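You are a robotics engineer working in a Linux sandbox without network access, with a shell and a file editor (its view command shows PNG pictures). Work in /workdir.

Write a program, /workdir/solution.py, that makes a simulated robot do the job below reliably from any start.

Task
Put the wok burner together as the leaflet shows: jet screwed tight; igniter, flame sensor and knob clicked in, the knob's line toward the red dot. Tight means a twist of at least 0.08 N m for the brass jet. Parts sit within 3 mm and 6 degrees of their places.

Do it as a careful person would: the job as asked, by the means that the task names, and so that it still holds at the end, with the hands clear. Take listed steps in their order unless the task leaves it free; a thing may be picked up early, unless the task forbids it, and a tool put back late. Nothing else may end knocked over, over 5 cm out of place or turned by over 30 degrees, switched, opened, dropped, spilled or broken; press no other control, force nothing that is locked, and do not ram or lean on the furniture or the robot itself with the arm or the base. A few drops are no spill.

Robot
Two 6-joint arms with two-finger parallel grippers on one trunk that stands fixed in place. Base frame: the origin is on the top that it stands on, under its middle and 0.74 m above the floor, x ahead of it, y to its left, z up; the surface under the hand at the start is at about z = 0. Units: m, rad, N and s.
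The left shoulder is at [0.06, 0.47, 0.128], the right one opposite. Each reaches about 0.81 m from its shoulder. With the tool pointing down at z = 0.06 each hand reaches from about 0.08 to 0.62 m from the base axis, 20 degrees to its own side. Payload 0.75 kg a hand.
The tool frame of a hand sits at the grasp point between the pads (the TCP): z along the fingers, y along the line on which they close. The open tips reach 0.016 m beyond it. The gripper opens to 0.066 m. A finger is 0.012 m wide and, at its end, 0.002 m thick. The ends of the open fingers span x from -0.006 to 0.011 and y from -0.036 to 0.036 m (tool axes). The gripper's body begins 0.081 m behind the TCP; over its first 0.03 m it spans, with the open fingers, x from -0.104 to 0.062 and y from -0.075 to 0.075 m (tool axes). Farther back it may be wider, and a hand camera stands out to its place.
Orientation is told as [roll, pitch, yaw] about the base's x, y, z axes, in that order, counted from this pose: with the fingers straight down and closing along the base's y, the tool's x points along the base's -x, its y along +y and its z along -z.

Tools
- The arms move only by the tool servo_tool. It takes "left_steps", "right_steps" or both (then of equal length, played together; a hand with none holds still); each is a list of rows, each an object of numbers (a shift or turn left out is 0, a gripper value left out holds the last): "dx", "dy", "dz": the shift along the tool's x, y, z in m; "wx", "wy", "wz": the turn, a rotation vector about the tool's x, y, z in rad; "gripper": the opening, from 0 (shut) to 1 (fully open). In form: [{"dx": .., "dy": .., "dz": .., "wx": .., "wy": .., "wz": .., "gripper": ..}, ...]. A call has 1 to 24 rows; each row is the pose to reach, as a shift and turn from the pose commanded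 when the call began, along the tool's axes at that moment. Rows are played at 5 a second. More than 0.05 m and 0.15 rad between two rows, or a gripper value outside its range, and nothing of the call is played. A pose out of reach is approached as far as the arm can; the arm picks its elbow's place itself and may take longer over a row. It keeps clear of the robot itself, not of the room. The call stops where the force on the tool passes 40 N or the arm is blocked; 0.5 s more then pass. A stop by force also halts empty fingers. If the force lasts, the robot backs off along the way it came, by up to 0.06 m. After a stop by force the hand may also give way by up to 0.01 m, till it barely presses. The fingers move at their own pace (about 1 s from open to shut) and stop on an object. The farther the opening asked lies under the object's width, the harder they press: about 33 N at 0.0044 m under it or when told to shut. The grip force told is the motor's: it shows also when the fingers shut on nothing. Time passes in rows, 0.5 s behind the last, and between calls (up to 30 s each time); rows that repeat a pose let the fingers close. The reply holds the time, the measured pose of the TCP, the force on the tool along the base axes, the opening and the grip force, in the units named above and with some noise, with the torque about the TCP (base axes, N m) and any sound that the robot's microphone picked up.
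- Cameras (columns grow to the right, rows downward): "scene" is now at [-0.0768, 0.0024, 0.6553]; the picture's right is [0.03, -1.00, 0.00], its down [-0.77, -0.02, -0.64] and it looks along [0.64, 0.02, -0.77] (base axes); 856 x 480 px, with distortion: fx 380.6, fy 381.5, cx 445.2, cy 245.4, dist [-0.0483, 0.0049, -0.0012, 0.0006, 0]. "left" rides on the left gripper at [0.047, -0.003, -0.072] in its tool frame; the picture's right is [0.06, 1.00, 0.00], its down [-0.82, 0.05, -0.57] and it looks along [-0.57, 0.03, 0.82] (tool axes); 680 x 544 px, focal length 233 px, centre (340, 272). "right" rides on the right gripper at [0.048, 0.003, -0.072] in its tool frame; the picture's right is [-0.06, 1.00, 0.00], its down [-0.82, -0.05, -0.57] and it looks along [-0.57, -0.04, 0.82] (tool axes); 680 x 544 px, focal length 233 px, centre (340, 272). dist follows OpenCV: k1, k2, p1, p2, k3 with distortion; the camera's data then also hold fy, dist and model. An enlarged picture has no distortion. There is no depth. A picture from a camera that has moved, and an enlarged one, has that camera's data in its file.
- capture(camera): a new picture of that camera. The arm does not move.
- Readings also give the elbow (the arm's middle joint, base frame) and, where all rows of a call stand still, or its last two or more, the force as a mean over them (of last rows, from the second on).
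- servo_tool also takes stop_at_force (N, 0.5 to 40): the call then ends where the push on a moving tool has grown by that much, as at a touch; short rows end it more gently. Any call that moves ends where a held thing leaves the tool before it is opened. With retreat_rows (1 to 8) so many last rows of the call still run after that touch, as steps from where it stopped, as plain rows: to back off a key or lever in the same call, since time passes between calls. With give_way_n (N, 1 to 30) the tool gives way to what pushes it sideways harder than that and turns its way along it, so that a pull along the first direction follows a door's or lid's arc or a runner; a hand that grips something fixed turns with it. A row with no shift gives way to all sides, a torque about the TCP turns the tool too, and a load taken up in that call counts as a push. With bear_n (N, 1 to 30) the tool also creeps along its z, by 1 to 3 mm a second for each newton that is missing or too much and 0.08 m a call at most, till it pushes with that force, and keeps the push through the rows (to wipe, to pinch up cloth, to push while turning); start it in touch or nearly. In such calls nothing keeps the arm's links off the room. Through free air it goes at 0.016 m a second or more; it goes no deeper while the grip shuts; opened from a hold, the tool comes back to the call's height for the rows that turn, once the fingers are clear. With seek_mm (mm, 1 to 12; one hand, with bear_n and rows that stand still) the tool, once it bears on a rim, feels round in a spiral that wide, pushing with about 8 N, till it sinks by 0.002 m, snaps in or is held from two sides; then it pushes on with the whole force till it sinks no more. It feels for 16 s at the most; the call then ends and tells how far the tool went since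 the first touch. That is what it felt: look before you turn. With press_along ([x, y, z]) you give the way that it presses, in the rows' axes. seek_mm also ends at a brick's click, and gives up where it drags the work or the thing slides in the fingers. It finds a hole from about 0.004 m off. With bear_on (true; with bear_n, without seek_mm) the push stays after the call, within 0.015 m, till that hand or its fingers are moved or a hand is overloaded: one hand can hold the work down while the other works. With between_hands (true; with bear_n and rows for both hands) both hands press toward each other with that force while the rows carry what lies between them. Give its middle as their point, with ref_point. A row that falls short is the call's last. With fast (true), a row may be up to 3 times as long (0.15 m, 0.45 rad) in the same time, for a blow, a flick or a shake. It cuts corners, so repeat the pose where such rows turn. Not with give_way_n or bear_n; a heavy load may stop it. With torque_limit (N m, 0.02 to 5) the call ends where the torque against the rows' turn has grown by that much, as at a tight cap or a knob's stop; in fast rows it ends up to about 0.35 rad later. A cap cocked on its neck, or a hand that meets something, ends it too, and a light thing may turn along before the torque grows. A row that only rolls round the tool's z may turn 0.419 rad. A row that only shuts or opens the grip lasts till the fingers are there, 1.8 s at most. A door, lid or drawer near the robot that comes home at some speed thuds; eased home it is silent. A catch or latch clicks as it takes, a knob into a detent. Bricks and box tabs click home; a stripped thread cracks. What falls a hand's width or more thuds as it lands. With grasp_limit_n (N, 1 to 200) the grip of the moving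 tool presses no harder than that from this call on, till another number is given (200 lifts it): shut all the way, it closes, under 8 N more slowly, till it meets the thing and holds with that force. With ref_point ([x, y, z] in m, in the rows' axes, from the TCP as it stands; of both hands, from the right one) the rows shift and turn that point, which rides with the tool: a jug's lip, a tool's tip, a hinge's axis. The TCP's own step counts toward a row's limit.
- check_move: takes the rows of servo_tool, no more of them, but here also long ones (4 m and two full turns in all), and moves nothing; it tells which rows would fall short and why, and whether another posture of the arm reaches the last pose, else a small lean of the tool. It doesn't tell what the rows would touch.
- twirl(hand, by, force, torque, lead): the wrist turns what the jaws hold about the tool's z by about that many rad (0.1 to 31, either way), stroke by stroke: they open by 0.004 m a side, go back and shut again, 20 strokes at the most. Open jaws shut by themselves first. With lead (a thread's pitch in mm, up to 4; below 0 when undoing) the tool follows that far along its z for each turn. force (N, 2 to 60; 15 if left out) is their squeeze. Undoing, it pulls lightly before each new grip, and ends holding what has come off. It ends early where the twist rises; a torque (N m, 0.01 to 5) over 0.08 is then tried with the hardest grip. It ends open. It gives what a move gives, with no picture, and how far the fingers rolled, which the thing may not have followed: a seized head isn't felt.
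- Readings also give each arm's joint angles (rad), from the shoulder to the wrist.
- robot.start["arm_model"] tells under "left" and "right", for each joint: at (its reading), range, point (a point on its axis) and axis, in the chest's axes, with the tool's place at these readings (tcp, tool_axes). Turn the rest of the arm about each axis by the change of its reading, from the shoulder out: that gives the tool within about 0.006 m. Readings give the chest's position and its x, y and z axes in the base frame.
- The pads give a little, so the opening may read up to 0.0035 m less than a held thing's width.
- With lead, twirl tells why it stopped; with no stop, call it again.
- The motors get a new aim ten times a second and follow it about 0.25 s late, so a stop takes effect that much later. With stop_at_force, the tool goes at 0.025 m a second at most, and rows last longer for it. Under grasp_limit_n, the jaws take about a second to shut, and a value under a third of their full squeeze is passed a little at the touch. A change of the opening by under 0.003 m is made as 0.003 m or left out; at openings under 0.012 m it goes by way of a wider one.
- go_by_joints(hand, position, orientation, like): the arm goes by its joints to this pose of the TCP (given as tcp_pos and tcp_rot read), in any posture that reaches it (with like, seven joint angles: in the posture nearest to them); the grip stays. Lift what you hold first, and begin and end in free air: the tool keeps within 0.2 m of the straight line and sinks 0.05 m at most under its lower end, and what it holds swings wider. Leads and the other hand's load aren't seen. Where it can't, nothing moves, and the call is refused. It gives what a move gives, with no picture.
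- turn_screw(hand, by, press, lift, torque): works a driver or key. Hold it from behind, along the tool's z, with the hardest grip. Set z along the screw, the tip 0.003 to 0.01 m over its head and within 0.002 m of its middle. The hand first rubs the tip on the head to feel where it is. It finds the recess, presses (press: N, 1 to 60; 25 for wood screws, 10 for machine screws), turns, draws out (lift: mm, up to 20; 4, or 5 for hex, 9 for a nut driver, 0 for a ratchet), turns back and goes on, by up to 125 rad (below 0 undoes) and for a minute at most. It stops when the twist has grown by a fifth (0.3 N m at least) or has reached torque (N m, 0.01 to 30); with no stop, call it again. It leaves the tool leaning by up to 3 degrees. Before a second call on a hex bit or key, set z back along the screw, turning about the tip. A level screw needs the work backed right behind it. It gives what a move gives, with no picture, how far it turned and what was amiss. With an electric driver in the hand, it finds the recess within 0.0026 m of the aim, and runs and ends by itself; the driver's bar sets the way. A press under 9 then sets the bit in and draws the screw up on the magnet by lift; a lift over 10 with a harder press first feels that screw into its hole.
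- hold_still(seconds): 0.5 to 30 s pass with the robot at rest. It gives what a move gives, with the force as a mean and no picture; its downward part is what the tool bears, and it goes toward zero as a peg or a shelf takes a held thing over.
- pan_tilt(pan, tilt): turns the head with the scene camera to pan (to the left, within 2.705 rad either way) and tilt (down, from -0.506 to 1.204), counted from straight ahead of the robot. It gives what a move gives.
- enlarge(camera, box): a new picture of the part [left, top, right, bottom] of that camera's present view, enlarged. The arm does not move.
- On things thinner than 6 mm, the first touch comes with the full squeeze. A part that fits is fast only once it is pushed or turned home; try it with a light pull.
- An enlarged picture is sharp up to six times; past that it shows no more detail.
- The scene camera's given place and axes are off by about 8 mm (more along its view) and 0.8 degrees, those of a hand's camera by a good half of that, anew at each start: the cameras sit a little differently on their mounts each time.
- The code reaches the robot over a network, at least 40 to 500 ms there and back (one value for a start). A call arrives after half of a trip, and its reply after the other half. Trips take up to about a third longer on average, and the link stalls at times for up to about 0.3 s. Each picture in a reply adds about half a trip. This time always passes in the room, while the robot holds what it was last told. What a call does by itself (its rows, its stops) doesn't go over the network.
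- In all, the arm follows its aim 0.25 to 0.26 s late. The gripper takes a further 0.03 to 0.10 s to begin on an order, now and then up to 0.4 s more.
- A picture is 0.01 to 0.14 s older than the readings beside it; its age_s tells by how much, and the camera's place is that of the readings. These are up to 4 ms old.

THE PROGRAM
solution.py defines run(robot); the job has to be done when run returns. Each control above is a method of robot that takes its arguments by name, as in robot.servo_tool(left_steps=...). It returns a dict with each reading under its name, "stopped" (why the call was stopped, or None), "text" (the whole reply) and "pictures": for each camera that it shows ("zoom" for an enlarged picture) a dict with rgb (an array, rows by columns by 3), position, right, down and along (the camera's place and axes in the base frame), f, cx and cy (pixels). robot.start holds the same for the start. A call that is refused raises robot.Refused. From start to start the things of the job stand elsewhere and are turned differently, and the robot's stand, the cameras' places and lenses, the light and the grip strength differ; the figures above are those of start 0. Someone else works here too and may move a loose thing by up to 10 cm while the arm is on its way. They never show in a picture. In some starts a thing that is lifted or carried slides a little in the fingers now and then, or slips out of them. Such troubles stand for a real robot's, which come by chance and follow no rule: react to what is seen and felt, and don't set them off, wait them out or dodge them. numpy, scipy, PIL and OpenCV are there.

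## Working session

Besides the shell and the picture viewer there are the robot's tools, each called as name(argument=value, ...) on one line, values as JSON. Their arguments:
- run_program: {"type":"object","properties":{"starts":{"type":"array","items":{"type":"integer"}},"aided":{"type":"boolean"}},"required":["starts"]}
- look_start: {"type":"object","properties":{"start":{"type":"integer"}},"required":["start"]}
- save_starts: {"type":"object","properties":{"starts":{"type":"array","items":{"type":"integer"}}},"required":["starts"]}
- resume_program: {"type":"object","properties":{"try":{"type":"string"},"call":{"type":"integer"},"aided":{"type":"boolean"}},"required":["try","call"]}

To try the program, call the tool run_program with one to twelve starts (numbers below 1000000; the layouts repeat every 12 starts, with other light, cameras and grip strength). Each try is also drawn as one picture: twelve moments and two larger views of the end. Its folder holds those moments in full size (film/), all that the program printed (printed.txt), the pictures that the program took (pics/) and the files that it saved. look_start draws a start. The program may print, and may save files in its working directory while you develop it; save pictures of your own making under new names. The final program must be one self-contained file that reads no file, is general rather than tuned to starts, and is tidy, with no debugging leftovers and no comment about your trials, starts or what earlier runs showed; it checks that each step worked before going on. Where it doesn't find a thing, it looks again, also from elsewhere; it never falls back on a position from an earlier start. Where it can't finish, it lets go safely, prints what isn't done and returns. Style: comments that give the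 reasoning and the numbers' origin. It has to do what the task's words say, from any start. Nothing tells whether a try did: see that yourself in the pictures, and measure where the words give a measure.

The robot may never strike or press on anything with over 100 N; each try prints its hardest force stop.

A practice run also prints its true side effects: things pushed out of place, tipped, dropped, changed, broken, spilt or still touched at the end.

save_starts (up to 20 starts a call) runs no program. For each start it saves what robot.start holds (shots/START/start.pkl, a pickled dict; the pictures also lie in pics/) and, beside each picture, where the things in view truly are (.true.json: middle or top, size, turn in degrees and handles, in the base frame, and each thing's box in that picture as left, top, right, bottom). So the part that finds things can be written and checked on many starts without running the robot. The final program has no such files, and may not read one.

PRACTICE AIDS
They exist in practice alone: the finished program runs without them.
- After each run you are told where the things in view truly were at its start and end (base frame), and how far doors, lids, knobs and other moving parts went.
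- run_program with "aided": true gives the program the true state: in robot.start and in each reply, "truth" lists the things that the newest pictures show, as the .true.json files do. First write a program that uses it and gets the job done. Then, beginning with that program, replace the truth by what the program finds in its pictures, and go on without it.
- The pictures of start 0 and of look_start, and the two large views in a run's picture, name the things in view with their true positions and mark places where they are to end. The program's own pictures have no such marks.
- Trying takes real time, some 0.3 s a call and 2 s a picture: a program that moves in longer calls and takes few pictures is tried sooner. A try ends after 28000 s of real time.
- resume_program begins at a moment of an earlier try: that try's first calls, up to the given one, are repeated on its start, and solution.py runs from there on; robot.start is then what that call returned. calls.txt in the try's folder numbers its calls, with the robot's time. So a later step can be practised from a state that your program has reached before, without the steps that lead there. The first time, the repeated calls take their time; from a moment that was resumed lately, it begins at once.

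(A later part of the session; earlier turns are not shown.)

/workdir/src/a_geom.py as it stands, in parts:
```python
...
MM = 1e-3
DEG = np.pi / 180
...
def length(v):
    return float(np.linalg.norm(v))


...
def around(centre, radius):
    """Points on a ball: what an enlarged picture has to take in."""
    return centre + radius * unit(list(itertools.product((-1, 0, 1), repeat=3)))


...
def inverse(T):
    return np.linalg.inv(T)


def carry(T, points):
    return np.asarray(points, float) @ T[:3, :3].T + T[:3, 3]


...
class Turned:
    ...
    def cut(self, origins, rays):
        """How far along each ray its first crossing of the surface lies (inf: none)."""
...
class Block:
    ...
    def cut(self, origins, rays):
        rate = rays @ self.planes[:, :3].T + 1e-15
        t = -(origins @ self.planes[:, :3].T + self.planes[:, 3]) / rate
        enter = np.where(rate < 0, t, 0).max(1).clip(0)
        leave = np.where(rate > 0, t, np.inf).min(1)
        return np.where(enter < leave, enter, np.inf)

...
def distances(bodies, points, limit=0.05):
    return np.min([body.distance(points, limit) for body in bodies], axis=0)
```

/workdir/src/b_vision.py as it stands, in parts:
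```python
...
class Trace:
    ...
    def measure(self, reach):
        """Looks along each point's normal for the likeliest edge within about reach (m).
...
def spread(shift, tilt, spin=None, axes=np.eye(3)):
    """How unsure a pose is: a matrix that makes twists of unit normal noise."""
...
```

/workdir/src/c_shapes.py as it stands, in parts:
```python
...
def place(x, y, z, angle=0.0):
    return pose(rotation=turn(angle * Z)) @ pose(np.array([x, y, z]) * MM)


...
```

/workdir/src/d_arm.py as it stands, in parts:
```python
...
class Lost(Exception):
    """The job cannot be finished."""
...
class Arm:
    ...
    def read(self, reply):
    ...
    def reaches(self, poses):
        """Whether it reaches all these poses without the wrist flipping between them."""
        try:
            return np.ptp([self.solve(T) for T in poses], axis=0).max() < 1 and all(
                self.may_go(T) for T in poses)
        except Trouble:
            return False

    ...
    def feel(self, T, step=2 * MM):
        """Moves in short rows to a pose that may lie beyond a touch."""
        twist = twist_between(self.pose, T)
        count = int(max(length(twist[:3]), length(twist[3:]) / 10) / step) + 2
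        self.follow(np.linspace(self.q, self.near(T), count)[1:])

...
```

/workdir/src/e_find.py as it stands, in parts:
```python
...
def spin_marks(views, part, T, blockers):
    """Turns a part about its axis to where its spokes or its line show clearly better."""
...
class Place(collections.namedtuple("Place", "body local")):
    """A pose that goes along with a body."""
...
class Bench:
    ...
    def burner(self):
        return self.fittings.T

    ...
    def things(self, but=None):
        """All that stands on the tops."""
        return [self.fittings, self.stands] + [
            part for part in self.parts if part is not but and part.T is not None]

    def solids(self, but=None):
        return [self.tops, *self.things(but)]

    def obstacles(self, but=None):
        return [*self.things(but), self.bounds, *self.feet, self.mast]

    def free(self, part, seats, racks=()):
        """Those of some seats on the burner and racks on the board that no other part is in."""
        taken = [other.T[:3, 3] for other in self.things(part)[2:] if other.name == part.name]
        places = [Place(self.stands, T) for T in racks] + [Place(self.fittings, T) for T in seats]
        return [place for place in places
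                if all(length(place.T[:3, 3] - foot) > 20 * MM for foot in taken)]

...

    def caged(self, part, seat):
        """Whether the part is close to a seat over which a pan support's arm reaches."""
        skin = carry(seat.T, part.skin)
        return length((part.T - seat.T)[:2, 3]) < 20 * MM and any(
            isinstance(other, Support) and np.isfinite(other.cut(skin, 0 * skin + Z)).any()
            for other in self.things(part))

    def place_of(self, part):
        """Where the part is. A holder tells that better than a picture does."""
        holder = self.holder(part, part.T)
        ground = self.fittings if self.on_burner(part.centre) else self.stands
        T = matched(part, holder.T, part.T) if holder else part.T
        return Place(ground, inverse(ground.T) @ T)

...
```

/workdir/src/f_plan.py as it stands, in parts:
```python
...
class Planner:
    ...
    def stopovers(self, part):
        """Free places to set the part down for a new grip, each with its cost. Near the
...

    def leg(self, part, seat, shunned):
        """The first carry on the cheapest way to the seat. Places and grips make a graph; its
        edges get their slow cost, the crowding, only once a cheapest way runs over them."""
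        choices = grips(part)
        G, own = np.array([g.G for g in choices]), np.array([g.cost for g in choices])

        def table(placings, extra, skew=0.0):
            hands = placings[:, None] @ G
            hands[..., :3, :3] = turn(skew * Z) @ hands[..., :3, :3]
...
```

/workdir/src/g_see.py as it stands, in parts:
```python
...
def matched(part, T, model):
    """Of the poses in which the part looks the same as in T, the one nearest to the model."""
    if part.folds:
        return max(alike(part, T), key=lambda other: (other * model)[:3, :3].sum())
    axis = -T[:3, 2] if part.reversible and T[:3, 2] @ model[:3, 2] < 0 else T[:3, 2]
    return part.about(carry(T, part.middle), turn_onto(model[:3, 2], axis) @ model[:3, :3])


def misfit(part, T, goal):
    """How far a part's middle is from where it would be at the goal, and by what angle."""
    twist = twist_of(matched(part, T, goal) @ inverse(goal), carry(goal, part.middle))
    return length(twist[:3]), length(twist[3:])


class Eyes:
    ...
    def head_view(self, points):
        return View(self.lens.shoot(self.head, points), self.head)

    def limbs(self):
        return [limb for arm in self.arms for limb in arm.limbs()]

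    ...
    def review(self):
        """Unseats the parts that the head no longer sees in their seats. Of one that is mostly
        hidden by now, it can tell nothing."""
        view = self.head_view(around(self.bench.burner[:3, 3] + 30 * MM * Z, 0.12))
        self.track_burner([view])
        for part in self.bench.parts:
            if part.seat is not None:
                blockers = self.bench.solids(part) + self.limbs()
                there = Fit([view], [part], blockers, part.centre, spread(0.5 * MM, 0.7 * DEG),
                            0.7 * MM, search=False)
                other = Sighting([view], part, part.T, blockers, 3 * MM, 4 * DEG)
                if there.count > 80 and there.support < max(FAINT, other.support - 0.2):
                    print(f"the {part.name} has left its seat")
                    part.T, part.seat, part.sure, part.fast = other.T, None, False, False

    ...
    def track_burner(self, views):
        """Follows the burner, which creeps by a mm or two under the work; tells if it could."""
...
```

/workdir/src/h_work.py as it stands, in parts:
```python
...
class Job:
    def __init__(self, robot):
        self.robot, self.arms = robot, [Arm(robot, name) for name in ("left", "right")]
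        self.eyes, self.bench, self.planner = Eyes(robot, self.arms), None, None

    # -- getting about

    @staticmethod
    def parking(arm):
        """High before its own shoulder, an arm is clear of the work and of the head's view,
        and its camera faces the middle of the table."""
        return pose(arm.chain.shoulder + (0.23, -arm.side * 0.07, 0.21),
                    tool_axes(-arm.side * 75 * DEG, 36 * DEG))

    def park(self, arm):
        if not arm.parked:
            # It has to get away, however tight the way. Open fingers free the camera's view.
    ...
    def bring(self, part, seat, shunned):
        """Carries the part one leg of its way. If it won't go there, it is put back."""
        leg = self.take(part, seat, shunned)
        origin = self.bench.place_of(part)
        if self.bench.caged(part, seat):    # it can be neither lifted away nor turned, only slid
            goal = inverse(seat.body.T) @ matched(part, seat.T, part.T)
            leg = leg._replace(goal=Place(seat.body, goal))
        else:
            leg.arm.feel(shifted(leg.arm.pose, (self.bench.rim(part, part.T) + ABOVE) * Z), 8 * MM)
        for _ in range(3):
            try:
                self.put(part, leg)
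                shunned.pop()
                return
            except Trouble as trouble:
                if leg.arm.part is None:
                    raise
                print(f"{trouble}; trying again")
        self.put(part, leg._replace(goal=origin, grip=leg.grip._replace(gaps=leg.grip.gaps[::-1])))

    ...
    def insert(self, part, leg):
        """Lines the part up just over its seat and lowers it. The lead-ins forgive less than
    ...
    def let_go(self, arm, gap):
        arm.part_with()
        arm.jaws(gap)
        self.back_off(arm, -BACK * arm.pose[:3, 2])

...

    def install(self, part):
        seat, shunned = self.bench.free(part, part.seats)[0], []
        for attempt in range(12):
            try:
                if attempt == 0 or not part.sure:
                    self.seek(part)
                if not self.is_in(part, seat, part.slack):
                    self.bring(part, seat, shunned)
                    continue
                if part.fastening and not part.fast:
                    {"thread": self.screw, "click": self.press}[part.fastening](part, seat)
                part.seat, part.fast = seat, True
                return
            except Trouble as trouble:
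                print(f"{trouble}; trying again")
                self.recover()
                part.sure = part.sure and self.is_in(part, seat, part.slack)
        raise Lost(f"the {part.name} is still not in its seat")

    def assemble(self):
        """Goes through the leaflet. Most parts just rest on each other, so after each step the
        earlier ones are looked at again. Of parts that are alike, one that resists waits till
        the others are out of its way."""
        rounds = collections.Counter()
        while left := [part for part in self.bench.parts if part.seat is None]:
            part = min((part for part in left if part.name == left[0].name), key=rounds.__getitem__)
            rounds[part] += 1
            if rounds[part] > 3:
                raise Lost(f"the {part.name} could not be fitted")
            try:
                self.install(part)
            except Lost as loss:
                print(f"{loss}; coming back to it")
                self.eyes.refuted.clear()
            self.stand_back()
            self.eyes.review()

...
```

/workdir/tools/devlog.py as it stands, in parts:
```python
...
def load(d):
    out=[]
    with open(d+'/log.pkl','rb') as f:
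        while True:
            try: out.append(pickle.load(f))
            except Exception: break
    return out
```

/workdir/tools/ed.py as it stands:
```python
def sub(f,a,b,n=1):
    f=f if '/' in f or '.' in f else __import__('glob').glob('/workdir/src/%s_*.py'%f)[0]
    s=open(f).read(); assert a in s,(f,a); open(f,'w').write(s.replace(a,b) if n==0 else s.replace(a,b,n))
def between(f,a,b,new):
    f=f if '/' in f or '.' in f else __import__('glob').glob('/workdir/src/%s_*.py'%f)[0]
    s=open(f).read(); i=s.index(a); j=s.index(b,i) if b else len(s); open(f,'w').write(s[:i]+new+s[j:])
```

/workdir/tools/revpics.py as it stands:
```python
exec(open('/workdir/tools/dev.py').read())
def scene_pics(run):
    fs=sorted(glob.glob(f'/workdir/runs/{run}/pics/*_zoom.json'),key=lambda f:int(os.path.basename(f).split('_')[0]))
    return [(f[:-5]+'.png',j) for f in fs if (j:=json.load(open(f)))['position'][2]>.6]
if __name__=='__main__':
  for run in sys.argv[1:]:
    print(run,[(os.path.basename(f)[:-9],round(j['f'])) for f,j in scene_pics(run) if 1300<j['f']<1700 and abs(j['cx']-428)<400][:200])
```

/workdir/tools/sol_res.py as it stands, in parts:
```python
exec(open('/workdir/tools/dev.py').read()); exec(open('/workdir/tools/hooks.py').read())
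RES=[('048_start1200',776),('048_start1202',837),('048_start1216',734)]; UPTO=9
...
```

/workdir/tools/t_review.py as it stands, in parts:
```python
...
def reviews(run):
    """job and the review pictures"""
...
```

```bash
cd /workdir && sed -n '60,202p' src/c_shapes.py; grep -n "def roll\b\|def roll(" -A32 src/d_arm.py; grep -n "def push" -A22 src/d_arm.py; grep -n "def roll_axis" -A8 src/d_arm.py;  grep -n "def rolled" -A6 src/d_arm.py
```

```text
    """A loose part. Its frame has the origin in the middle of its foot.

    mass: in kg, from its size and metal. seats: where it belongs, in the burner's frame.
    depth: how far it is led into its seat; fall: how far it then slides on by itself.
    holds: where fingers can take it, each (middle, width, ways, bites), with the hand's yaws
    in degrees and how far the tips may reach past that middle. marks: what shows its turn,
    which repeats folds times (0: it is round). rests: the tilts at which it lies still.
    """

    def __init__(self, name, colour, mass, solids, seats, depth, holds, marks=(), folds=0,
                 rests=(0, 180), reversible=False, fastening=None, fall=0):
        super().__init__(list(solids) + list(marks))
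        self.name, self.colour, self.seats, self.holds = name, colour, seats, holds
        self.depth, self.folds, self.rests = depth * MM, folds, np.array(rests) * DEG
        self.reversible, self.fastening = reversible, fastening
        self.mass, self.fall, self.is_pin = mass, fall * MM, 0 not in rests
        # How proud it may stand till it is fastened; on its seat's rim it would be higher.
        self.slack = max(depth - 6, 5) * MM * bool(fastening)
        self.marks = Body(marks, spacing=MM) if marks else None
        self.skin = self.surface(4 * MM)
        self.coat = self.skin[np.hypot(*self.skin[:, :2].T) > 4 * MM]   # but for bare steel pins
        self.middle = (self.skin.min(0) + self.skin.max(0)) / 2
        self.radius = np.linalg.norm(self.skin - self.middle, axis=1).max()
        self.spacing = float(np.clip(self.radius / 20, 0.8 * MM, 2 * MM))
        self.outline = Body(solids, spacing=2 * self.spacing)
        self.sure = False       # whether T was seen clearly, or is a guess
        self.seat, self.fast = None, False      # the seat that it has been seen in; fastened?

    @property
    def centre(self):
        return carry(self.T, self.middle)

    def about(self, centre, R):
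        return pose(centre - R @ self.middle, R)


class Support(Part):
    """A pan support: a post and an arm, cut from 10 mm plate."""

    # x and z, counter-clockwise; the first six make the post.
    OUTLINE = [(-12, 64), (-12, 1), (-11, 0), (11, 0), (12, 1), (12, 64), (12, 75.8), (9.8, 78),
               (-60.8, 78), (-62, 76.8), (-62, 70.5), (-60.8, 69.3), (-30, 64)]
    # Which way is up for it at rest: on a face, its foot, its top, its back, or on foot and tip.
    UPS = np.array([Y, -Y, Z, -Z, -X, unit((70, 0, 50))])

    def __init__(self):
        solids = [Block([(x, y, z) for y in (-5, 5) for x, z in outline], False)
                  for outline in (self.OUTLINE[:6], self.OUTLINE[5:])]
        holds = [((-6, 0, 68), 10, (0, 180), [8]),
                 *(((0, 0, z), 24, (90, -90), (5, 1, -1)) for z in (47, 36))]
        super().__init__("pan support", "black", 0.17, solids, SLOTS, 17.5, holds, folds=1,
                         rests=(0, 90))

    def edges(self, eye):
        """The joint between post and arm does not show."""
        found = super().edges(eye)
        x, _, z = carry(inverse(self.T), found[0]).T / MM
        return [column[(abs(z - 64) > 0.1) | (x < -11.9)] for column in found]


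def kit():
    """The parts in the leaflet's order."""
    pin = [Turned([(0, 0), (2, 0), (3, 1), (3, 12.1), (6, 12.1), (6, 31), (5, 32), (1.9, 32),
                   (1.9, 41), (1, 41.8), (0, 41.8)])]
    pin_holds = [((0, 0, 22), 12, [0], (3.5, 2, 0.6)),
                 *(((0, 0, z), 12, [0], [2]) for z in (15, 29))]
    return [
        Part("jet", "brass", 0.03,
             [Turned([(3.6, 0), (8.9, 0), (8.9, 13), (8, 13), (4, 17), (0, 17), (0, 10), (3, 10),
                      (3, 0.6)])],
             [place(0, 0, 3.6)], 8.4, [((0, 0, 7.5), 17.6, [0], (3.5, 1.5))], rests=(0, 90, 180),
             fastening="thread"),
        Part("igniter", "white", 0.01, pin, [place(0, PIN_Y, 1.1)], 12.7, pin_holds,
             rests=[90], fastening="click"),
        Part("flame sensor", "copper", 0.02, pin, [place(0, -PIN_Y, 1.1)], 12.7, pin_holds,
             rests=[90], fastening="click"),
        Part("mixing tube", "grey", 0.1, [ring(21.1, 26, 26, 1)], [place(0, 0, 0)], 7,
             [((0, 0, 16), 52, [0], [6])], rests=(0, 90), reversible=True),
        Part("burner head", "grey", 0.25,
             [Turned([(10.8, 0), (19.5, 0), (20.5, 1), (20.5, 7), (26.1, 7), (26.1, 13),
                      (15.1, 13), (15.1, 22.2), (14, 23.4), (10.8, 23.4)]),
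              Turned([(37.8, 7), (56, 7), (56, 13), (42.4, 13), (42.4, 17.6),
                      (41.2, 18.8), (37.8, 18.8)])],
             [place(0, 0, 19)], 7, [((0, 0, 19), 30.2, range(0, 120, 15), (4, 2.5))], folds=3,
             marks=[box((-37.7, -25.8), (-4.9, 4.9), (7.5, 12.2), k * 120 * DEG)
                    for k in range(3)]),
        # Its weight levers this ring out of a shallow grip, and in a deep one the inner
        # finger meets the head's collar before the ring is down.
        Part("flame ring", "brass", 0.45, [ring(43, 56, 13, 1)], [place(0, 0, 32)], 0.5,
             [((0, 49.5, 10), 13, (0, 180), [6.5])], rests=[0], reversible=True, fall=5.5),
        Part("cover ring", "black", 0.3,
             [Turned([(38, 0), (41, 0), (42.3, 1), (42.3, 5.8), (58, 5.8), (58, 9.9), (56, 11.9),
                      (40, 11.9), (38, 9.9)])],
             [place(0, 0, 39.2)], 6, [((0, 48, 8), 20, (0, 180), [5])]),
        Part("crown", "brass", 0.1, [ring(15.3, 21, 18, 1)], [place(0, 0, 32)], 10.5,
             [((0, 0, 12), 42, [0], (5, 3))], rests=(0, 90),
             reversible=True),
        Part("centre disc", "black", 0.1,
             [Turned([(0, 0), (13.8, 0), (14.8, 1), (14.8, 5), (23, 5), (23, 10.2), (20.8, 12.4),
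                      (0, 13.7)])],
             [place(0, 0, 45)], 5, [((0, 0, 7.5), 46, [0], (4.5, 3, 0.7))]),
        *(Support() for _ in SLOTS),
        Part("bezel", "green", 0.01, [ring(8.4, 23, 5, 0.7)], [place(SPINDLE_X, 0, 0)], 19,
             [((0, 0, 3), 46, [0], (1.8, 0.8, -0.3))], rests=[0], reversible=True),
        Part("knob", "black", 0.02,
             [Turned([(3, 0), (17, 0), (17, 20), (15, 22), (0, 22), (0, 15), (3, 15)])],
             [place(SPINDLE_X, 0, 5.2)], 14, [((0, 0, 12), 34, range(0, 360, 15), [6])], folds=1,
             marks=[box((1.5, 15), (-1.5, 1.5), (22, 22.2))],
             rests=(0, 90, 180), fastening="click")]


# The hand's frame has its origin midway between the fingertips and the axes of the tool.
OPEN = 0.066
# Sections of a finger: z, x from and to, y from and to (counted from the tip's inner face).
FINGER_END = (0, -4.9, 4.9, -0.2, 1.4), (-45, -23.5, 15.5, 5.1, 16.8)
FINGER_PAD = (1, -6, 6, 0, 1.6), (-12, -9.9, 7.7, 1.2, 5.5)     # as felt: 1 mm more than is seen
FINGER_ROOT = ((-42, -23.5, 16, 4, 18), (-62, -32, 29, 4, 28), (-75, -32, 29, 5, 29),
               (-97, -23, 21, 5, 29))
# The fingers' rail, the two cameras and the wrist, with a little to spare.
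PALM = [box((-34, 26), (-76, 76), (-124, -94)), box((20, 62), (-13, 13), (-101, -76)),
        box((-108, -52), (-23, 23), (-158, -106)), box((-54, 22), (-24, 24), (-245, -120))]
# The least room that the robot keeps around an arm's foot, from the shoulder.
FOOT = Turned([(0, -128), (92, -128), (92, -28), (70, 40), (0, 40)])
MAST = peg(90, 0, 600, (-110, 0))       # and that around the head's mast, in the base frame


@functools.lru_cache(None)
def finger_pair(sections, gap_mm):
    return [Block([(x, side * (gap_mm / 2 + y), z) for z, x0, x1, y0, y1 in sections
                   for x in (x0, x1) for y in (y0, y1)], False) for side in (1, -1)]


def fingers(gap):
    return [piece for sections in (FINGER_END, FINGER_ROOT)
            for piece in finger_pair(sections, round(gap / MM))]


@functools.lru_cache(None)
def hand_cloud(gap_mm):
    """Points all over the hand, closest together at the fingers' ends."""
    return np.vstack([Body(finger_pair(FINGER_END, gap_mm)).surface(5 * MM),
                      Body(finger_pair(FINGER_PAD, gap_mm)).surface(3 * MM),
                      Body(finger_pair(FINGER_ROOT, gap_mm) + PALM).surface(16 * MM)])
432:    def roll(self, angle, torque):
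433-        """Turns the last joint alone toward that angle, till it meets that much torque.
434-        Tells whether it did. One full call of rows is slow enough for the stop's delay."""
435-        try:
436-            self.send(np.linspace(self.aim, self.rolled(self.aim, angle), ROWS + 1)[1:],
437-                      torque_limit=torque)
438-        except Stopped as stop:
439-            return "torque" in str(stop)
440-        return False
441-
442-    def roll_axis(self):
443-        """Where the last joint's axis passes the fingertips."""
444-        return (self.pose + self.pose_at(self.q + np.pi * np.eye(6)[5]))[:3, 3] / 2
404:    def push(self, force, **options):
405-        """Leans on what the hand touches with this force. The joints are springs, so a mere
406-        shift of the command would push sideways as well."""
407-        torques = self.chain.jacobian(self.q, self.pose[:3, 3])[:3].T @ force
408-        self.ways = np.clip(torques / STIFFNESS / 0.005, -1, 1)
409-        aim = self.q + torques / STIFFNESS + self.lag.lead(*self.torques(self.q), self.ways)
410-        self.send([(self.aim + aim) / 2, aim, aim], **options)
411-
412-    def jaws(self, gap, force=200):
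413-        """Takes the strain off the arm first, so that it neither springs nor drags."""
414-        self.push(0 * Z, gap=gap, when=-1, grasp_limit_n=force)
415-
416-    def swing(self, corners, pace=0.95):
417-        """Joint angles through some postures, a row apart, slower at both ends."""
418-        path = np.vstack([np.linspace(a, b, 5, False) for a, b in zip(corners, corners[1:])]
419-                         + [corners[-1]])
420-        poses = [self.chain.forward(q) for q in path]
421-        twists = [twist_between(A, B) for A, B in zip(poses, poses[1:])]
422-        rows = np.cumsum([0] + [max(length(t[:3]) / ROW_SHIFT, length(t[3:]) / ROW_TURN, 1e-6)
423-                                for t in twists])
424-        speeds = np.r_[0.4, np.ones(int(rows[-1] / pace + 0.3)), 0.4]
425-        marks = rows[-1] * speeds.cumsum() / speeds.sum()
426-        return list(np.transpose([np.interp(marks, rows, angles) for angles in path.T]))
442:    def roll_axis(self):
443-        """Where the last joint's axis passes the fingertips."""
444-        return (self.pose + self.pose_at(self.q + np.pi * np.eye(6)[5]))[:3, 3] / 2
428:    def rolled(self, q, angle):
429-        """The same posture with the last joint at that angle about the tool's z."""
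430-        return np.r_[q[:5], self.chain.handedness * angle]
431-
432-    def roll(self, angle, torque):
433-        """Turns the last joint alone toward that angle, till it meets that much torque.
434-        Tells whether it did. One full call of rows is slow enough for the stop's delay."""
```

```bash
cd /workdir && ls runs | cut -c1-3 | uniq -c | tail -16 | tr '\n' ' '; cat > /tmp/h.py <<'E'
import sys; A=sys.argv[1:]; sys.argv=sys.argv[:1]
exec(open('/workdir/tools/t_review.py').read())
def hs(run):
    job,ps=reviews(run); b=job.bench; e=job.eyes; rows=[]
    for k,(p,new) in enumerate(zip(ps,b.parts)):
        new.seat=b.free(new,new.seats)[0]; new.T=new.seat.T
        job.robot.queue=[p]; view=e.head_view(around(b.burner[:3,3],.1)); e.track_burner([view])
        if k<4: continue
        part=b.parts[4]; bl=b.solids(part)+e.limbs()
        T=spin_marks([view],part,part.T,bl)
        f=[Fit([view],[part.marks.at(X)],[part.outline.at(X),*bl],part.centre,spread(.3*MM,.01*DEG,2*DEG),.7*MM,search=False) for X in (part.T,T)]
        rows.append('%d:%.0f(%.2f/%d %.2f/%d)'%(k,misfit(part,f[1].M@T,part.T)[1]/DEG,f[0].support,f[0].count,f[1].support,f[1].count))
    print(run,len(ps),*rows[2::2],flush=True)
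for a in A:
    for d in sorted(glob.glob('/workdir/runs/'+a)): hs(os.path.basename(d))
E
time python3 /tmp/h.py '053_*'
```

```text
      3 038      12 039       1 040       1 041       1 042       1 043       1 044      12 045       9 047      10 048       1 049       1 050       1 051       8 052      12 053       1 055 053_start216 15 6:0(0.55/90 0.55/90) 8:0(0.63/77 0.63/77) 10:1(0.63/78 0.63/78) 12:0(0.60/78 0.60/78) 14:0(0.60/77 0.60/77)
053_start217 15 6:0(0.66/79 0.66/79) 8:0(0.73/65 0.73/65) 10:0(0.75/64 0.75/64) 12:1(0.75/66 0.75/66) 14:1(0.73/66 0.73/66)
053_start218 15 6:0(0.62/90 0.62/90) 8:0(0.62/77 0.62/77) 10:0(0.63/77 0.63/77) 12:0(0.60/77 0.60/77) 14:0(0.60/77 0.60/77)
053_start219 15 6:1(0.71/81 0.71/81) 8:1(0.77/71 0.77/71) 10:1(0.77/71 0.77/71) 12:1(0.77/70 0.77/70) 14:1(0.77/73 0.77/73)
053_start220 17 6:1(0.62/87 0.62/87) 8:1(0.65/77 0.65/77) 10:1(0.64/77 0.64/77) 12:1(0.61/77 0.61/77) 14:2(0.13/66 0.13/66)
053_start221 15 6:1(0.73/77 0.73/77) 8:1(0.79/64 0.79/64) 10:1(0.77/67 0.77/67) 12:1(0.76/66 0.76/66) 14:1(0.77/66 0.77/66)
053_start222 17 6:0(0.72/79 0.72/79) 8:0(0.75/67 0.75/67) 10:0(0.59/69 0.59/69) 12:0(0.74/65 0.74/65) 14:0(0.71/66 0.71/66)
053_start223 15 6:1(0.66/87 0.66/87) 8:1(0.69/66 0.69/66) 10:1(0.69/69 0.69/69) 12:1(0.74/64 0.74/64) 14:1(0.73/65 0.73/65)
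053_start224 15 6:0(0.71/84 0.71/84) 8:0(0.73/69 0.73/69) 10:0(0.70/75 0.70/75) 12:0(0.69/75 0.69/75) 14:0(0.70/76 0.70/76)
053_start225 15 6:0(0.56/86 0.56/86) 8:1(0.65/66 0.65/66) 10:1(0.67/66 0.67/66) 12:1(0.63/65 0.63/65) 14:1(0.68/67 0.68/67)
053_start226 15 6:0(0.66/89 0.66/89) 8:0(0.69/78 0.69/78) 10:0(0.71/78 0.71/78) 12:0(0.62/78 0.62/78) 14:0(0.62/78 0.62/78)
053_start227 15 6:1(0.66/89 0.66/89) 8:1(0.68/79 0.68/79) 10:1(0.68/79 0.68/79) 12:1(0.68/79 0.68/79) 14:1(0.68/80 0.68/80)
real	1m12.100s
user	1m9.959s
sys	0m1.195s
```

```bash
cd /workdir && sed -n '215,403p' src/d_arm.py; python3 - <<'E'
import pickle,numpy as np
rows=pickle.load(open('/tmp/rev.pkl','rb'))
print(len(set(r[0] for r in rows)))
for n in ('burner head','knob'):
    print(n,sorted([(round(np.degrees(r[7][1]),1),r[0][-3:],r[2]) for r in rows if r[3]==n])[-8:])
E
```

```text
    def pose(self):
        return self.pose_at(self.q)

    def doubt(self):
        terms = self.error_terms(self.q)
        floor = spread(0.7 * MM, 0.25 * DEG) ** 2
        return np.linalg.cholesky(terms @ self.errors.cover @ terms.T + floor)

    def seen_at(self, T, cover):
        """Learns from a true pose. The plain offsets may drift, so the last look counts most."""
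        self.errors.cover[:6, :6] += np.diag([0.05] * 3 + [0.3] * 3) ** 2
        twist = twist_between(self.chain.forward(self.q) @ self.tips, T)
        self.errors.learn(self.error_terms(self.q), twist,
                          9 * cover + spread(0.15 * MM, 0.05 * DEG) ** 2)

    def joints_for(self, poses):
        """Joint angles for many poses, to a few mm: enough to choose among them."""
        tips = inverse(self.chain.forward(self.q)) @ self.pose
        return self.chain.solve(np.asarray(poses) @ inverse(tips))

    def solve(self, T, leeway=6 * DEG):
        """Joint angles for a pose. At the end of its reach the hand leans outward a little."""
        q, leans = self.q, np.arange(0, leeway + 1e-6, 0.5 * DEG)
        for _ in range(3):
            goal = inverse(self.correction(q)) @ T
            axis = unit(np.cross(goal[:3, 3] - self.chain.shoulder, Z))
            goals = np.tile(goal, (len(leans), 1, 1))
            outward = Rotation.from_rotvec(np.outer(leans, axis)).as_matrix()
            goals[:, :3, :3] = outward @ goal[:3, :3]
            options = self.chain.solve(goals @ inverse(self.tips))
            usable = np.isfinite(self.chain.discomfort(options, 0.15))
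            if not usable.any():
                raise Trouble(f"the {self.name} hand does not reach {T[:3, 3].round(3)}")
            q = options[usable.argmax()]
        return q

    def reaches(self, poses):
        """Whether it reaches all these poses without the wrist flipping between them."""
        try:
            return np.ptp([self.solve(T) for T in poses], axis=0).max() < 1 and all(
                self.may_go(T) for T in poses)
        except Trouble:
            return False

    def fingers(self):
        return Body(fingers(self.gap), self.pose)

    def limbs(self):
        """The hand, and upper arm and forearm as rods, for what they hide from the head."""
        points = self.chain.links(self.q)[1]
        return [self.fingers(), Body(PALM, self.pose)] + [
            Body([peg(38, -25, length(b - a) / MM + 25)], pose(a, turn_onto(Z, unit(b - a))))
            for a, b in ((points[1], points[2]), (points[2], points[4]))]

    # -- moving it

    def call(self, control, aim, **arguments):
        """Calls a control that leaves the joints with this command, unless it is stopped:
        then the robot takes the measured pose for its command."""
        try:
            reply = getattr(self.robot, control)(**arguments)
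        except self.robot.Refused as refusal:
            raise Trouble(f"the {self.name} arm refused: {refusal}") from None
        self.read(reply)
        self.clicked |= bool(re.search("heard:.*(snap|click)", reply["text"]))
        self.aim = self.q if reply["stopped"] else aim
        if self.part and self.gap < 0.6 * self.grip.width:
            raise Trouble(f"the {self.part_with().name} has slipped out of the {self.name} hand")
        if reply["stopped"]:
            raise Stopped(f"the {self.name} arm was {reply['stopped']}")

    def part_with(self):
        """Notes that the hand no longer holds its part; where that ends has yet to be seen."""
        part = self.part
        part.T, part.sure = self.pose @ inverse(self.grip.G), False
        self.part = self.grip = None
        return part

    @property
    def command(self):
        return self.chain.forward(self.aim)

    def row(self, aim):
        step = twist_of(inverse(self.command) @ self.chain.forward(aim), np.zeros(3))
        return dict(zip(("dx", "dy", "dz", "wx", "wy", "wz"), step.tolist()))

    def may_go(self, T):
        """Near the arm's foot only the robot can tell whether it lets the hand go to a pose.
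        It is asked for one 3 mm nearer and lower, which leaves room for corrections."""
        if self.foot.distance(carry(T, hand_cloud(round(OPEN / MM))), 50 * MM).min() > 40 * MM:
            return True
        inward = heading(bearing(self.chain.shoulder - T[:3, 3]))
        aim = self.solve(shifted(T, 3 * MM * (inward - Z)))
        reply = self.robot.check_move(**{self.name + "_steps": [self.row(aim)]})
        return "no clear posture" not in reply["text"]

    def send(self, aims, gap=None, when=0, **options):
        """Plays joint commands as rows of servo_tool, split to its limits. The fingers go
        to the gap from the row numbered when."""
        path = [self.aim]
        for aim in aims:
            step = twist_between(self.chain.forward(path[-1]), self.chain.forward(aim))
            limit = ROW_TURN if (aim - path[-1])[:5].any() else ROW_ROLL
            count = int(max(length(step[:3]) / ROW_SHIFT, length(step[3:]) / limit)) + 1
            path += list(np.linspace(path[-1], aim, count + 1)[1:])
        when = when % (len(path) - 1) + 1
        for first in range(1, len(path), ROWS):
            some = path[first:first + ROWS]
            rows = [self.row(aim) for aim in some]
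            if gap is not None and 0 <= when - first < ROWS:
                rows[when - first]["gripper"] = float(np.clip(gap / OPEN, 0, 1))
            self.call("servo_tool", some[-1], **{self.name + "_steps": rows}, **options)

    def jump(self, aim):
        """Gives the joints a new command directly. Rows of servo_tool land up to a tenth of
        their length off; this is good to 0.2 mm and makes the commanded pose known again."""
        T = self.chain.forward(aim)
        angles = Rotation.from_matrix(T[:3, :3] @ DOWN).as_euler("xyz")
        self.call("go_by_joints", aim, hand=self.name, position=T[:3, 3].tolist(),
                  orientation=angles.tolist(), like=np.insert(aim, 2, 0).tolist())

    def torques(self, q):
        """Those of the arm's own weight, and of the part in the hand."""
        load = np.zeros(6)
        if self.part:
            T = self.chain.forward(q) @ self.tips @ inverse(self.grip.G)
            load = -9.8 * self.part.mass * self.chain.jacobian(q, carry(T, self.part.middle))[2]
        return self.chain.gravity(q), load

    def leading(self, path):
        """The commands under which the joints really run along the path. A joint that is to
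        stay is kept amid its friction."""
        path = np.array([self.q, *path])
        aims, moving = [], np.ptp(path, axis=0) > 0.0015
        for before, q in zip(path, path[1:]):
            self.ways = np.where(abs(q - before) > 1e-4, np.sign(q - before), self.ways) * moving
            aims.append(q + self.lag.lead(*self.torques(q), self.ways))
        return aims

    def follow(self, path, gap=None, when=0):
        aims = self.leading(path)
        self.send(aims + aims[-1:], gap, when)     # one row more lets the arm come to rest

    def step(self, q):
        """Goes to near joint angles and, in free air, learns from where it comes to rest."""
        before = self.q
        self.jump(self.leading([q])[0])
        self.call("hold_still", self.aim, seconds=0.5)
        # In free air, friction reads as up to 6 N upward and the hand ends within 2.5 mm.
        # If it misses twice running without such a force, the fault is the model's.
        miss = length((self.pose_at(q) - self.pose)[:3, 3])
        upward = self.reply[self.name + "_ft_force"][2]
        self.touches = upward > 9 or (miss > 5 * MM and not self.touches)
        if self.touches:
            return
        # The robot solves for the joints to some 3 mrad of the tool's turn.
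        scatter = np.linalg.solve(self.chain.jacobian(self.q, self.command[:3, 3]),
                                  spread(0.25 * MM, 0.003))
        self.lag.learn(self.q, *self.torques(self.q), self.ways, self.aim - self.q,
                       scatter @ scatter.T, self.ways * (self.q - before) > RUN_UP / 2)

    def near(self, T):
        """Joint angles for a near pose: over a few cm the joints' way there is straight."""
        q = self.solve(T)
        if abs(q - self.q).max() > 1:
            raise Trouble(f"the {self.name} wrist would have to flip")
        return q

    def move(self, T):
        self.step(self.near(T))

    def feel(self, T, step=2 * MM):
        """Moves in short rows to a pose that may lie beyond a touch."""
        twist = twist_between(self.pose, T)
        count = int(max(length(twist[:3]), length(twist[3:]) / 10) / step) + 2
        self.follow(np.linspace(self.q, self.near(T), count)[1:])

    def approach(self, T, back, within, attempts=4):
        """Comes to pose T from the offset back. Only a joint that slides ends where it is
        told, so all get a run-up; what is learnt from a miss corrects the next attempt."""
        goal = self.near(T)
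        way = goal - self.solve(shifted(T, back))
        before = goal - np.copysign(np.maximum(abs(way), RUN_UP), way)
        for attempt in range(attempts):
            self.step(before)
            self.step(goal)
            if self.touches or length((T - self.pose)[:3, 3] / within) < 1 + 0.3 * attempt:
                break

32
burner head [(np.float64(2.9), '211', 12), (np.float64(2.9), '211', 14), (np.float64(3.0), '211', 13), (np.float64(16.6), '206', 5), (np.float64(37.2), '220', 14), (np.float64(39.6), '206', 4), (np.float64(45.5), '206', 6), (np.float64(60.9), '222', 4)]
knob [(np.float64(1.6), '221', 14), (np.float64(1.7), '211', 14), (np.float64(1.7), '531', 14), (np.float64(1.8), '204', 14), (np.float64(1.8), '212', 14), (np.float64(1.8), '217', 14), (np.float64(1.9), '214', 14), (np.float64(131.8), '222', 14)]
```

```bash
cd /workdir && cp -r src bak/src_055 && cp bak/src_053/h_work.py src/h_work.py && cat tools/ed.py && cat > /tmp/e.py <<'E'
exec(open('/workdir/tools/ed.py').read())
sub('e','''    def caged(self, part, seat):
        """Whether the part is close to a seat over which a pan support's arm reaches."""
        skin = carry(seat.T, part.skin)
        return length((part.T - seat.T)[:2, 3]) < 20 * MM and any(
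            isinstance(other, Support) and np.isfinite(other.cut(skin, 0 * skin + Z)).any()
            for other in self.things(part))
''','''    def covers(self, part, seat, points):
        """The later parts, the last first, that sit over some points of a part near its seat."""
        points, near = carry(seat.T, points), length((part.T - seat.T)[:2, 3]) < 20 * MM
        return [other for other in self.parts[:self.parts.index(part):-1] if near
                and other.seat is not None and np.isfinite(other.cut(points, 0 * points + Z)).any()]
''')
sub('h','''        origin = self.bench.place_of(part)
        leg.arm.feel(''','''        if self.bench.covers(part, seat, part.skin):
            return self.nudge(part, seat, leg)
        origin = self.bench.place_of(part)
        leg.arm.feel(''')
sub('h','''    @staticmethod
    def hand_over(leg, height):''','''    def nudge(self, part, seat, leg):
        """A part that has been jolted under later ones can only be turned or slid back."""
        goal = Place(seat.body, inverse(seat.body.T) @ matched(part, seat.T, part.T))
        arm, leg = leg.arm, leg._replace(goal=goal)
        self.eyes.measure(arm, part, 1.5 * MM, 3 * DEG)
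        if misfit(part, part.T, seat.T)[0] < 2 * MM:
            arm.feel(self.hand_over(leg, 0))
        else:
            self.insert(part, leg)
        self.let_go(arm, leg.grip.gaps[0])
        self.eyes.measure(arm, part, MM, 2 * DEG)

    def uncover(self, part, seat):
        """Sets aside the later parts that sit where the fingers have to take this one."""
        (x, y, _), width, *_ = part.holds[0]
        sides = np.array([(x, y + side * (width / 2 + 3), 0) for side in (1, -1)]) * MM
        for other in self.bench.covers(part, seat, sides):
            if other.fastening:
                raise Lost(f"the {other.name} is fast on the {part.name}")
            other.seat = None
            self.install(other, self.planner.spare_place(other))

    @staticmethod
    def hand_over(leg, height):''')
sub('h','''    def install(self, part):
        seat, shunned = self.bench.free(part, part.seats)[0], []
''','''    def install(self, part, seat):
        shunned = []
''')
sub('h','''                    self.bring(part, seat, shunned)
                    continue''','''                    self.uncover(part, seat)
                    self.bring(part, seat, shunned)
                    continue''')
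sub('h','''                part.seat, part.fast = seat, True
''','''                part.fast = True
''')
sub('h','''                self.install(part)
''','''                seat = self.bench.free(part, part.seats)[0]
                self.install(part, seat)
                part.seat = seat
''')
sub('f','''    def leg(self, part, seat, shunned):''','''    def spare_place(self, part):
        """The stopover with the most room around it at which the part stands safely."""
        places = [place for place, _ in self.stopovers(part) if place.T[2, 2] > 0.9]
        middles = np.array([carry(place.T, part.middle) for place in places])
        return places[distances(self.bench.obstacles(part), middles, 0.06).clip(0, 0.06).argmax()]

    def leg(self, part, seat, shunned):''')
sub('g','''                if there.count > 80 and there.support < max(FAINT, other.support - 0.2):
''','''                turned = part.marks and misfit(part, other.T, part.T)[1] > 6 * DEG
                if turned or there.count > 80 and there.support < max(FAINT, other.support - 0.2):
''')
E
python3 /tmp/e.py; grep -n "def distances" -A10 src/a_geom.py; head -30 tools/dev.py | cut -c1-200; grep -n "install" tools/*.py | cut -c1-200
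```

```text
def sub(f,a,b,n=1):
    f=f if '/' in f or '.' in f else __import__('glob').glob('/workdir/src/%s_*.py'%f)[0]
    s=open(f).read(); assert a in s,(f,a); open(f,'w').write(s.replace(a,b) if n==0 else s.replace(a,b,n))
def between(f,a,b,new):
    f=f if '/' in f or '.' in f else __import__('glob').glob('/workdir/src/%s_*.py'%f)[0]
    s=open(f).read(); i=s.index(a); j=s.index(b,i) if b else len(s); open(f,'w').write(s[:i]+new+s[j:])
304:def distances(bodies, points, limit=0.05):
305-    return np.min([body.distance(points, limit) for body in bodies], axis=0)
import sys, json, glob, os, pickle
os.environ.setdefault("OPENBLAS_NUM_THREADS","1")
sys.path.insert(0,'/workdir/tools')
for _f in sorted(glob.glob('/workdir/src/[a-y]_*.py')):
    exec(compile(open(_f).read(),_f,'exec'))
from PIL import Image
from devlog import load
np.set_printoptions(precision=2,suppress=True,linewidth=160)
R0=np.diag([-1.,1,-1])
def pic(path):
    d=json.load(open(path[:-4]+'.json')); d['rgb']=np.array(Image.open(path).convert('RGB')); return d
def rawview(path):
    p=pic(path); v=View(p,camera_pose(p)); v.T0=v.T.copy(); v.name=path; return v
def draw(view,bodies,blockers=(),img=None,color=(0,255,0),sc=1):
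    if img is None: img=cv2.resize(view.rgb,None,fx=sc,fy=sc,interpolation=cv2.INTER_CUBIC)
    t=Trace(view,bodies,blockers,np.zeros(3))
    for u,v in (t.pixels+.5)*sc-.5:
        cv2.circle(img,(int(round(u*8)),int(round(v*8))),7,color,-1,cv2.LINE_AA,3)
    return img
def mont(ims,cols,out='/tmp/a.png',sc=1,labels=None):
    ims=[cv2.resize(i,None,fx=sc,fy=sc,interpolation=cv2.INTER_AREA) for i in ims]
    h=max(i.shape[0] for i in ims); w=max(i.shape[1] for i in ims)
    W=np.zeros((h*((len(ims)+cols-1)//cols),w*cols,3),np.uint8)
    for k,i in enumerate(ims):
        if labels: cv2.putText(i,str(labels[k]),(3,13),0,0.45,(255,255,0),1,cv2.LINE_AA)
        W[k//cols*h:k//cols*h+i.shape[0],k%cols*w:k%cols*w+i.shape[1]]=i
    Image.fromarray(W).save(out)
def tcp(r,h): return pose(r[h+'_tcp_pos'],Rotation.from_euler('xyz',r[h+'_tcp_rot']).as_matrix()@R0)
def onplane(v,px,z):
    r=v.rays(np.array(px,float)); return v.eye+r*((z-v.eye[2])/r[:,2])[:,None]
tools/hooks.py:83:hook(Job,'install',lambda j,r,p,*x:'======== %s %s wall %.0f'%(p.name,'DONE' if p.seat is not None else 'FAILED',time.time()-D.t0),True)
tools/review.py:6:    for rec in [r for r in recs if r[2]=='install'][1:]:
tools/review.py:7:        job,_,_=setup(run,rec[1],('install',))
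tools/sol_drop.py:15:    Job.put=dropping; inst=Job.install
tools/sol_drop.py:16:    def install(self,part):
tools/sol_drop.py:19:    Job.install=install
tools/sol_res.py:6:    job=devjob(robot,res); D.maxtrouble=25; inst=Job.install
tools/sol_res.py:7:    def install(self,part):
tools/sol_res.py:10:    Job.install=install
```

```bash
cd /workdir && cat > /tmp/e.py <<'E'
exec(open('/workdir/tools/ed.py').read())
between('h','    def uncover(self','    @staticmethod\n    def hand_over','''    def uncover(self, part, seat, points):
        """Sets aside the later parts that sit over these points of a part."""
        for other in self.bench.covers(part, seat, points):
            if other.fastening:
                raise Lost(f"the {other.name} sits fast over the {part.name}")
            self.uncover(other, other.seat, other.skin)
            other.seat = None
            self.install(other, self.planner.spare_place(other))

''')
sub('h','self.uncover(part, seat)\n','self.uncover(part, seat, part.flanks)\n')
sub('c','''        self.middle = (self.skin.min(0)''','''        (x, y, _), width, *_ = holds[0]     # the fingers come down over its flanks
        self.flanks = np.array([(x, y + side * (width / 2 + 3), 0) for side in (1, -1)]) * MM
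        self.middle = (self.skin.min(0)''')
between('f','    def spare_place','    def leg(self','''    def spare_place(self, part):
        """The roomiest stopover beside the burner at which the part stands upright."""
        return max((place for place, _ in self.stopovers(part)
                    if place.body is self.bench.stands and place.T[2, 2] > 0.9),
                   key=lambda place: distances(self.bench.obstacles(part),
                                               carry(place.T, part.skin)).min().clip(0, 40 * MM))

''')
sub('/workdir/tools/hooks.py',"'DONE' if p.seat is not None else 'FAILED'","'DONE' if p.fast else 'FAILED'")
E
python3 /tmp/e.py; sed -n 40,110p tools/hooks.py | cut -c1-260; grep -n "    def distance" -A12 src/a_geom.py | tail -16
```

```text
                if msg is not None: say(name,msg,' '.join('%.2f/%d'%x for x in D.fits[n0:][-6:]),'(%.1fs)'%(time.process_time()-t0),err)
                if snap and D.rec:
                    P=D.job.bench.parts
                    pickle.dump((n,D.robot.n,name,[('arm',x.name) if isinstance(x,Arm) else ('part',P.index(x)) if isinstance(x,Part) else None if isinstance(x,(Leg,list,Place)) else x for x in a],before,snapshot(D.job)),D.rec); D.rec.flush()
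            except Exception as e: say(name,'hook failed',repr(e),err)
    setattr(cls,name,g)
_fi=Fit.__init__
def _fit(self,*a,**k): _fi(self,*a,**k); D.fits.append((self.support,self.count))
Fit.__init__=_fit
def rel(T): return (carry(inverse(D.job.eyes.bench.burner),T[:3,3])/MM).round(1)
def legtext(P,leg,part,*a):
    if leg is None: return part.name
    H=leg.goal.T@leg.grip.G; S=leg.start@leg.pinch.G
    return '%s %s lean %.0f -> %s lean %.0f room %s'%(part.name,leg.arm.name,np.arccos(np.clip(-S[2,2],-1,1))/DEG,rel(leg.goal.T).round(),np.arccos(np.clip(-H[2,2],-1,1))/DEG,((np.array(leg.grip.gaps)-leg.grip.width)/MM).round())
_sa=Arm.seen_at
def _seen(self,T,cover):
    p=self.pose; _sa(self,T,cover); say('   seen_at',self.name,tw(twist_between(p,T)).round(1),'left',tw(twist_between(self.pose,T)).round(1))
Arm.seen_at=_seen
def extra(arm):
    t=[l for l in arm.reply['text'].split('\n') if l.strip() and not l.startswith(('t:','left','right','chest','head pan','stops so far'))]
    return 'F%s gap %.1f %s'%(arm.reply[arm.name+'_ft_force'],arm.gap/MM,' '.join(t))
def parttext(e,r,arm,part,*a):
    if part.T is None: return part.name+' none'
    return '%s %s at %s tilt %.1f yaw %.1f %s'%(arm.name,part.name,rel(part.T),angle_between(part.T[:3,2],Z)/DEG,wrap(bearing(part.T[:3,0])-bearing(e.bench.burner[:3,0]))/DEG,vs_truth(part))+(' inhand %s'%tw(twist_between(inverse(D.leg.grip.G),inverse(arm.grip
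def _leg(P,leg,*a): D.leg=leg; return legtext(P,leg,*a)
D.leg=None
hook(Planner,'leg',_leg)
hook(Eyes,'find_burner',lambda e,r,*a:str(r[:3,3]))
hook(Eyes,'find_fingers',lambda e,r,arm,*a:str(tw(twist_between(inverse(arm.tips)@arm.mount,arm.eye))))
hook(Eyes,'track_burner',lambda e,r,*a:str(tw(twist_between(e.bench.stands.T,e.bench.burner)).round(1)))
hook(Eyes,'side_views',lambda e,r,*a:str(len(r)))
def _put(*a):
    if D.robot.n>getattr(D,"limit",2500): raise Stop()
    return ''
hook(Job,'put',_put)
hook(Eyes,'find_hand',lambda e,r,*a:str(r))
hook(Eyes,'survey',lambda e,r,*a:'; '.join('%s%s %s'%(p.name,'' if p.sure else '?','NONE' if p.T is None else vs_truth(p)) for p in e.bench.parts if p.seat is None and (p.T is None or badly(p) or not p.sure)))
hook(Eyes,'inspect',parttext,True); hook(Eyes,'measure',parttext,True)
for _n in('move','feel','approach'): hook(Arm,_n,lambda a,r,T,*x:'%s miss %s %s'%(a.name,tw(twist_between(T,a.pose)).round(1),extra(a)))
hook(Arm,'jaws',lambda a,r,*x:extra(a)); hook(Arm,'push',lambda a,r,f:'%.0f %s %s'%(length(f),rel(a.pose),extra(a)) if f.any() else None)
hook(Job,'travel',lambda j,r,a,T,*x:'%s miss %s'%(a.name,tw(twist_between(T,a.pose)).round(1)))
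hook(Arm,'roll',lambda a,r,*x:'%s q6 %.2f tq %s gf %s %s %s'%(r,a.q[5],a.reply[a.name+'_torque'],a.reply[a.name+'_gripper_force'],rel(pose(a.roll_axis())),extra(a)))
hook(Job,'take',lambda j,r,p,*x:p.name,True)
hook(Job,'install',lambda j,r,p,*x:'======== %s %s wall %.0f'%(p.name,'DONE' if p.fast else 'FAILED',time.time()-D.t0),True)
_rec=Job.recover
def _recover(self,*a):
    if sys.exc_info()[0]: D.troubles+=1; say('RECOVER',traceback.format_exc(limit=0).strip())
    if D.troubles>D.maxtrouble: raise Stop()
    _rec(self,*a)
Job.recover=_recover
def records(d):
    out=[]
    with open(d+'/rec.pkl','rb') as f:
        while True:
            try: out.append(pickle.load(f))
            except Exception: return out
def devjob(robot,resume=None):
    D.robot=robot=Logged(robot); D.out=open('out.txt','w'); D.rec=open('rec.pkl','wb'); D.t0=time.time()
    if resume:
        d='/workdir/runs/'+resume[0]; robot.start=dict(load(d)[0][3],pictures={c:pic(d+'/pics/000_%s.png'%c) for c in('scene','left','right')})
    B=[t for t in robot.start.get('truth',[]) if 'base' in t['name']]
    D.base=np.array(B[0]['centre'])+.0125*heading((B[0]['yaw']+90)*DEG)+[0,0,.013] if B else None
    D.job=job=Job(robot)
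    if resume: restore(job,[r for r in records(d) if r[0]==resume[1]][-1][4])
    return job
_dl=Eyes.review
def _review(self):
    n0=len(D.fits); s=[p for p in self.bench.parts if p.seat is not None]; _dl(self); f=D.fits[n0+1:]
    say('review',['UNSEATED '+p.name for p in s if p.seat is None],' '.join('%.2f/%d'%x for x in f))
Eyes.review=_review
246-        first = np.unique((points / spacing).round(), axis=0, return_index=True)[1]
247-        return points[np.union1d(first, np.arange(len(self.corners)))]
--
289:    def distance(self, points, limit):
290-        """Distance of each point from the body, as far as it is under the limit."""
291-        points = carry(inverse(self.T), points)
292-        near = cdist(self.middles, points) < self.reaches[:, None] + limit
293-        least = np.full(len(points), limit)
294-        for k in np.flatnonzero(near.any(1)):
295-            some = near[k]
296-            least[some] = np.minimum(least[some], self.solids[k].distance(points[some]))
297-        return least
298-
299-
300-def first_cut(bodies, origins, rays):
301-    return np.min([body.cut(origins, rays) for body in bodies], axis=0)
```

resume_program(try="053_start220", call=1062, aided=true)

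```text
start 220: the program ran to its end; ended at 2208 s after 526 calls; force stops 0; side effects: none; picture: runs/056_start220/film.png
truly, at the start (base frame, m): grey mixing tube middle [0.252, 0.313, 0.016], turned 97.0 degrees; grey burner head middle [0.473, 0.225, 0.015], turned -97.0 degrees; large brass flame ring middle [0.59, 0.39, 0.008], turned 46.0 degrees; black cover ring middle [0.355, 0.432, 0.009], turned -103.0 degrees; small brass crown middle [0.3, -0.42, 0.007], turned 40.0 degrees; black centre disc middle [0.309, -0.259, 0.01], turned -97.0 degrees; black pan support arm middle [0.449, -0.18, 0.042], turned -7.0 degrees; black pan support arm middle [0.442, -0.24, 0.042], turned -7.0 degrees; black pan support arm middle [0.435, -0.3, 0.042], turned -7.0 degrees; black pan support arm middle [0.427, -0.359, 0.042], turned -7.0 degrees; green bezel middle [0.303, -0.349, 0.014], turned -97.0 degrees; brass jet middle [0.264, -0.214, 0.012], turned -154.0 degrees; white igniter middle [0.208, -0.139, 0.009], turned -3.0 degrees; copper flame sensor middle [0.186, -0.249, 0.009], turned 55.0 degrees; black control knob middle [0.139, -0.349, 0.002], turned 35.0 degrees; steel burner base middle [0.377, 0.02, 0.035], turned -97.0 degrees
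truly, at the end (base frame, m): grey mixing tube middle [0.389, 0.018, 0.061], turned 175.0 degrees; grey burner head middle [0.389, 0.019, 0.079], turned -52.0 degrees; large brass flame ring middle [0.388, 0.019, 0.087], turned 70.0 degrees; black cover ring middle [0.374, 0.015, 0.099], turned -128.0 degrees; small brass crown middle [0.388, 0.019, 0.089], turned 179.0 degrees; black centre disc middle [0.388, 0.019, 0.098], turned -43.0 degrees; black pan support arm middle [0.324, -0.033, 0.087], turned -142.0 degrees; black pan support arm middle [0.441, -0.047, 0.087], turned -52.0 degrees; black pan support arm middle [0.455, 0.07, 0.087], turned 38.0 degrees; black pan support arm middle [0.338, 0.084, 0.087], turned 128.0 degrees; green bezel middle [0.275, 0.033, 0.051], turned -85.0 degrees; white igniter middle [0.398, 0.087, 0.071], turned -110.0 degrees; copper flame sensor middle [0.381, -0.05, 0.071], turned -90.0 degrees; black control knob middle [0.275, 0.032, 0.065], turned -97.0 degrees
[('grey burner head', [0.389, 0.019, 0.079], -52.0, 0), ('large brass flame ring', [0.388, 0.019, 0.087], 70.0, 0), ('black cover ring', [0.374, 0.015, 0.099], -128.0, 7)]
the burner head has left its seat
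the cover ring has left its seat
the burner head is not where it was seen; looking on
the burner head is nowhere to be seen; coming back to it
the mixing tube has left its seat
no hand can bring the mixing tube to its place; trying again
no hand can bring the mixing tube to its place; trying again
no hand can bring the mixing tube to its place; trying again
no hand can bring the mixing tube to its place; trying again
no hand can bring the mixing tube to its place; trying again
no hand can bring the mixing tube to its place; trying again
no hand can bring the mixing tube to its place; trying again
no hand can bring the mixing tube to its place; trying again
the mixing tube is not where it was seen; looking on
no hand can bring the mixing tube to its place; trying again
no hand can bring the mixing tube to its place; trying again
no hand can bring the mixing tube to its place; trying again
```

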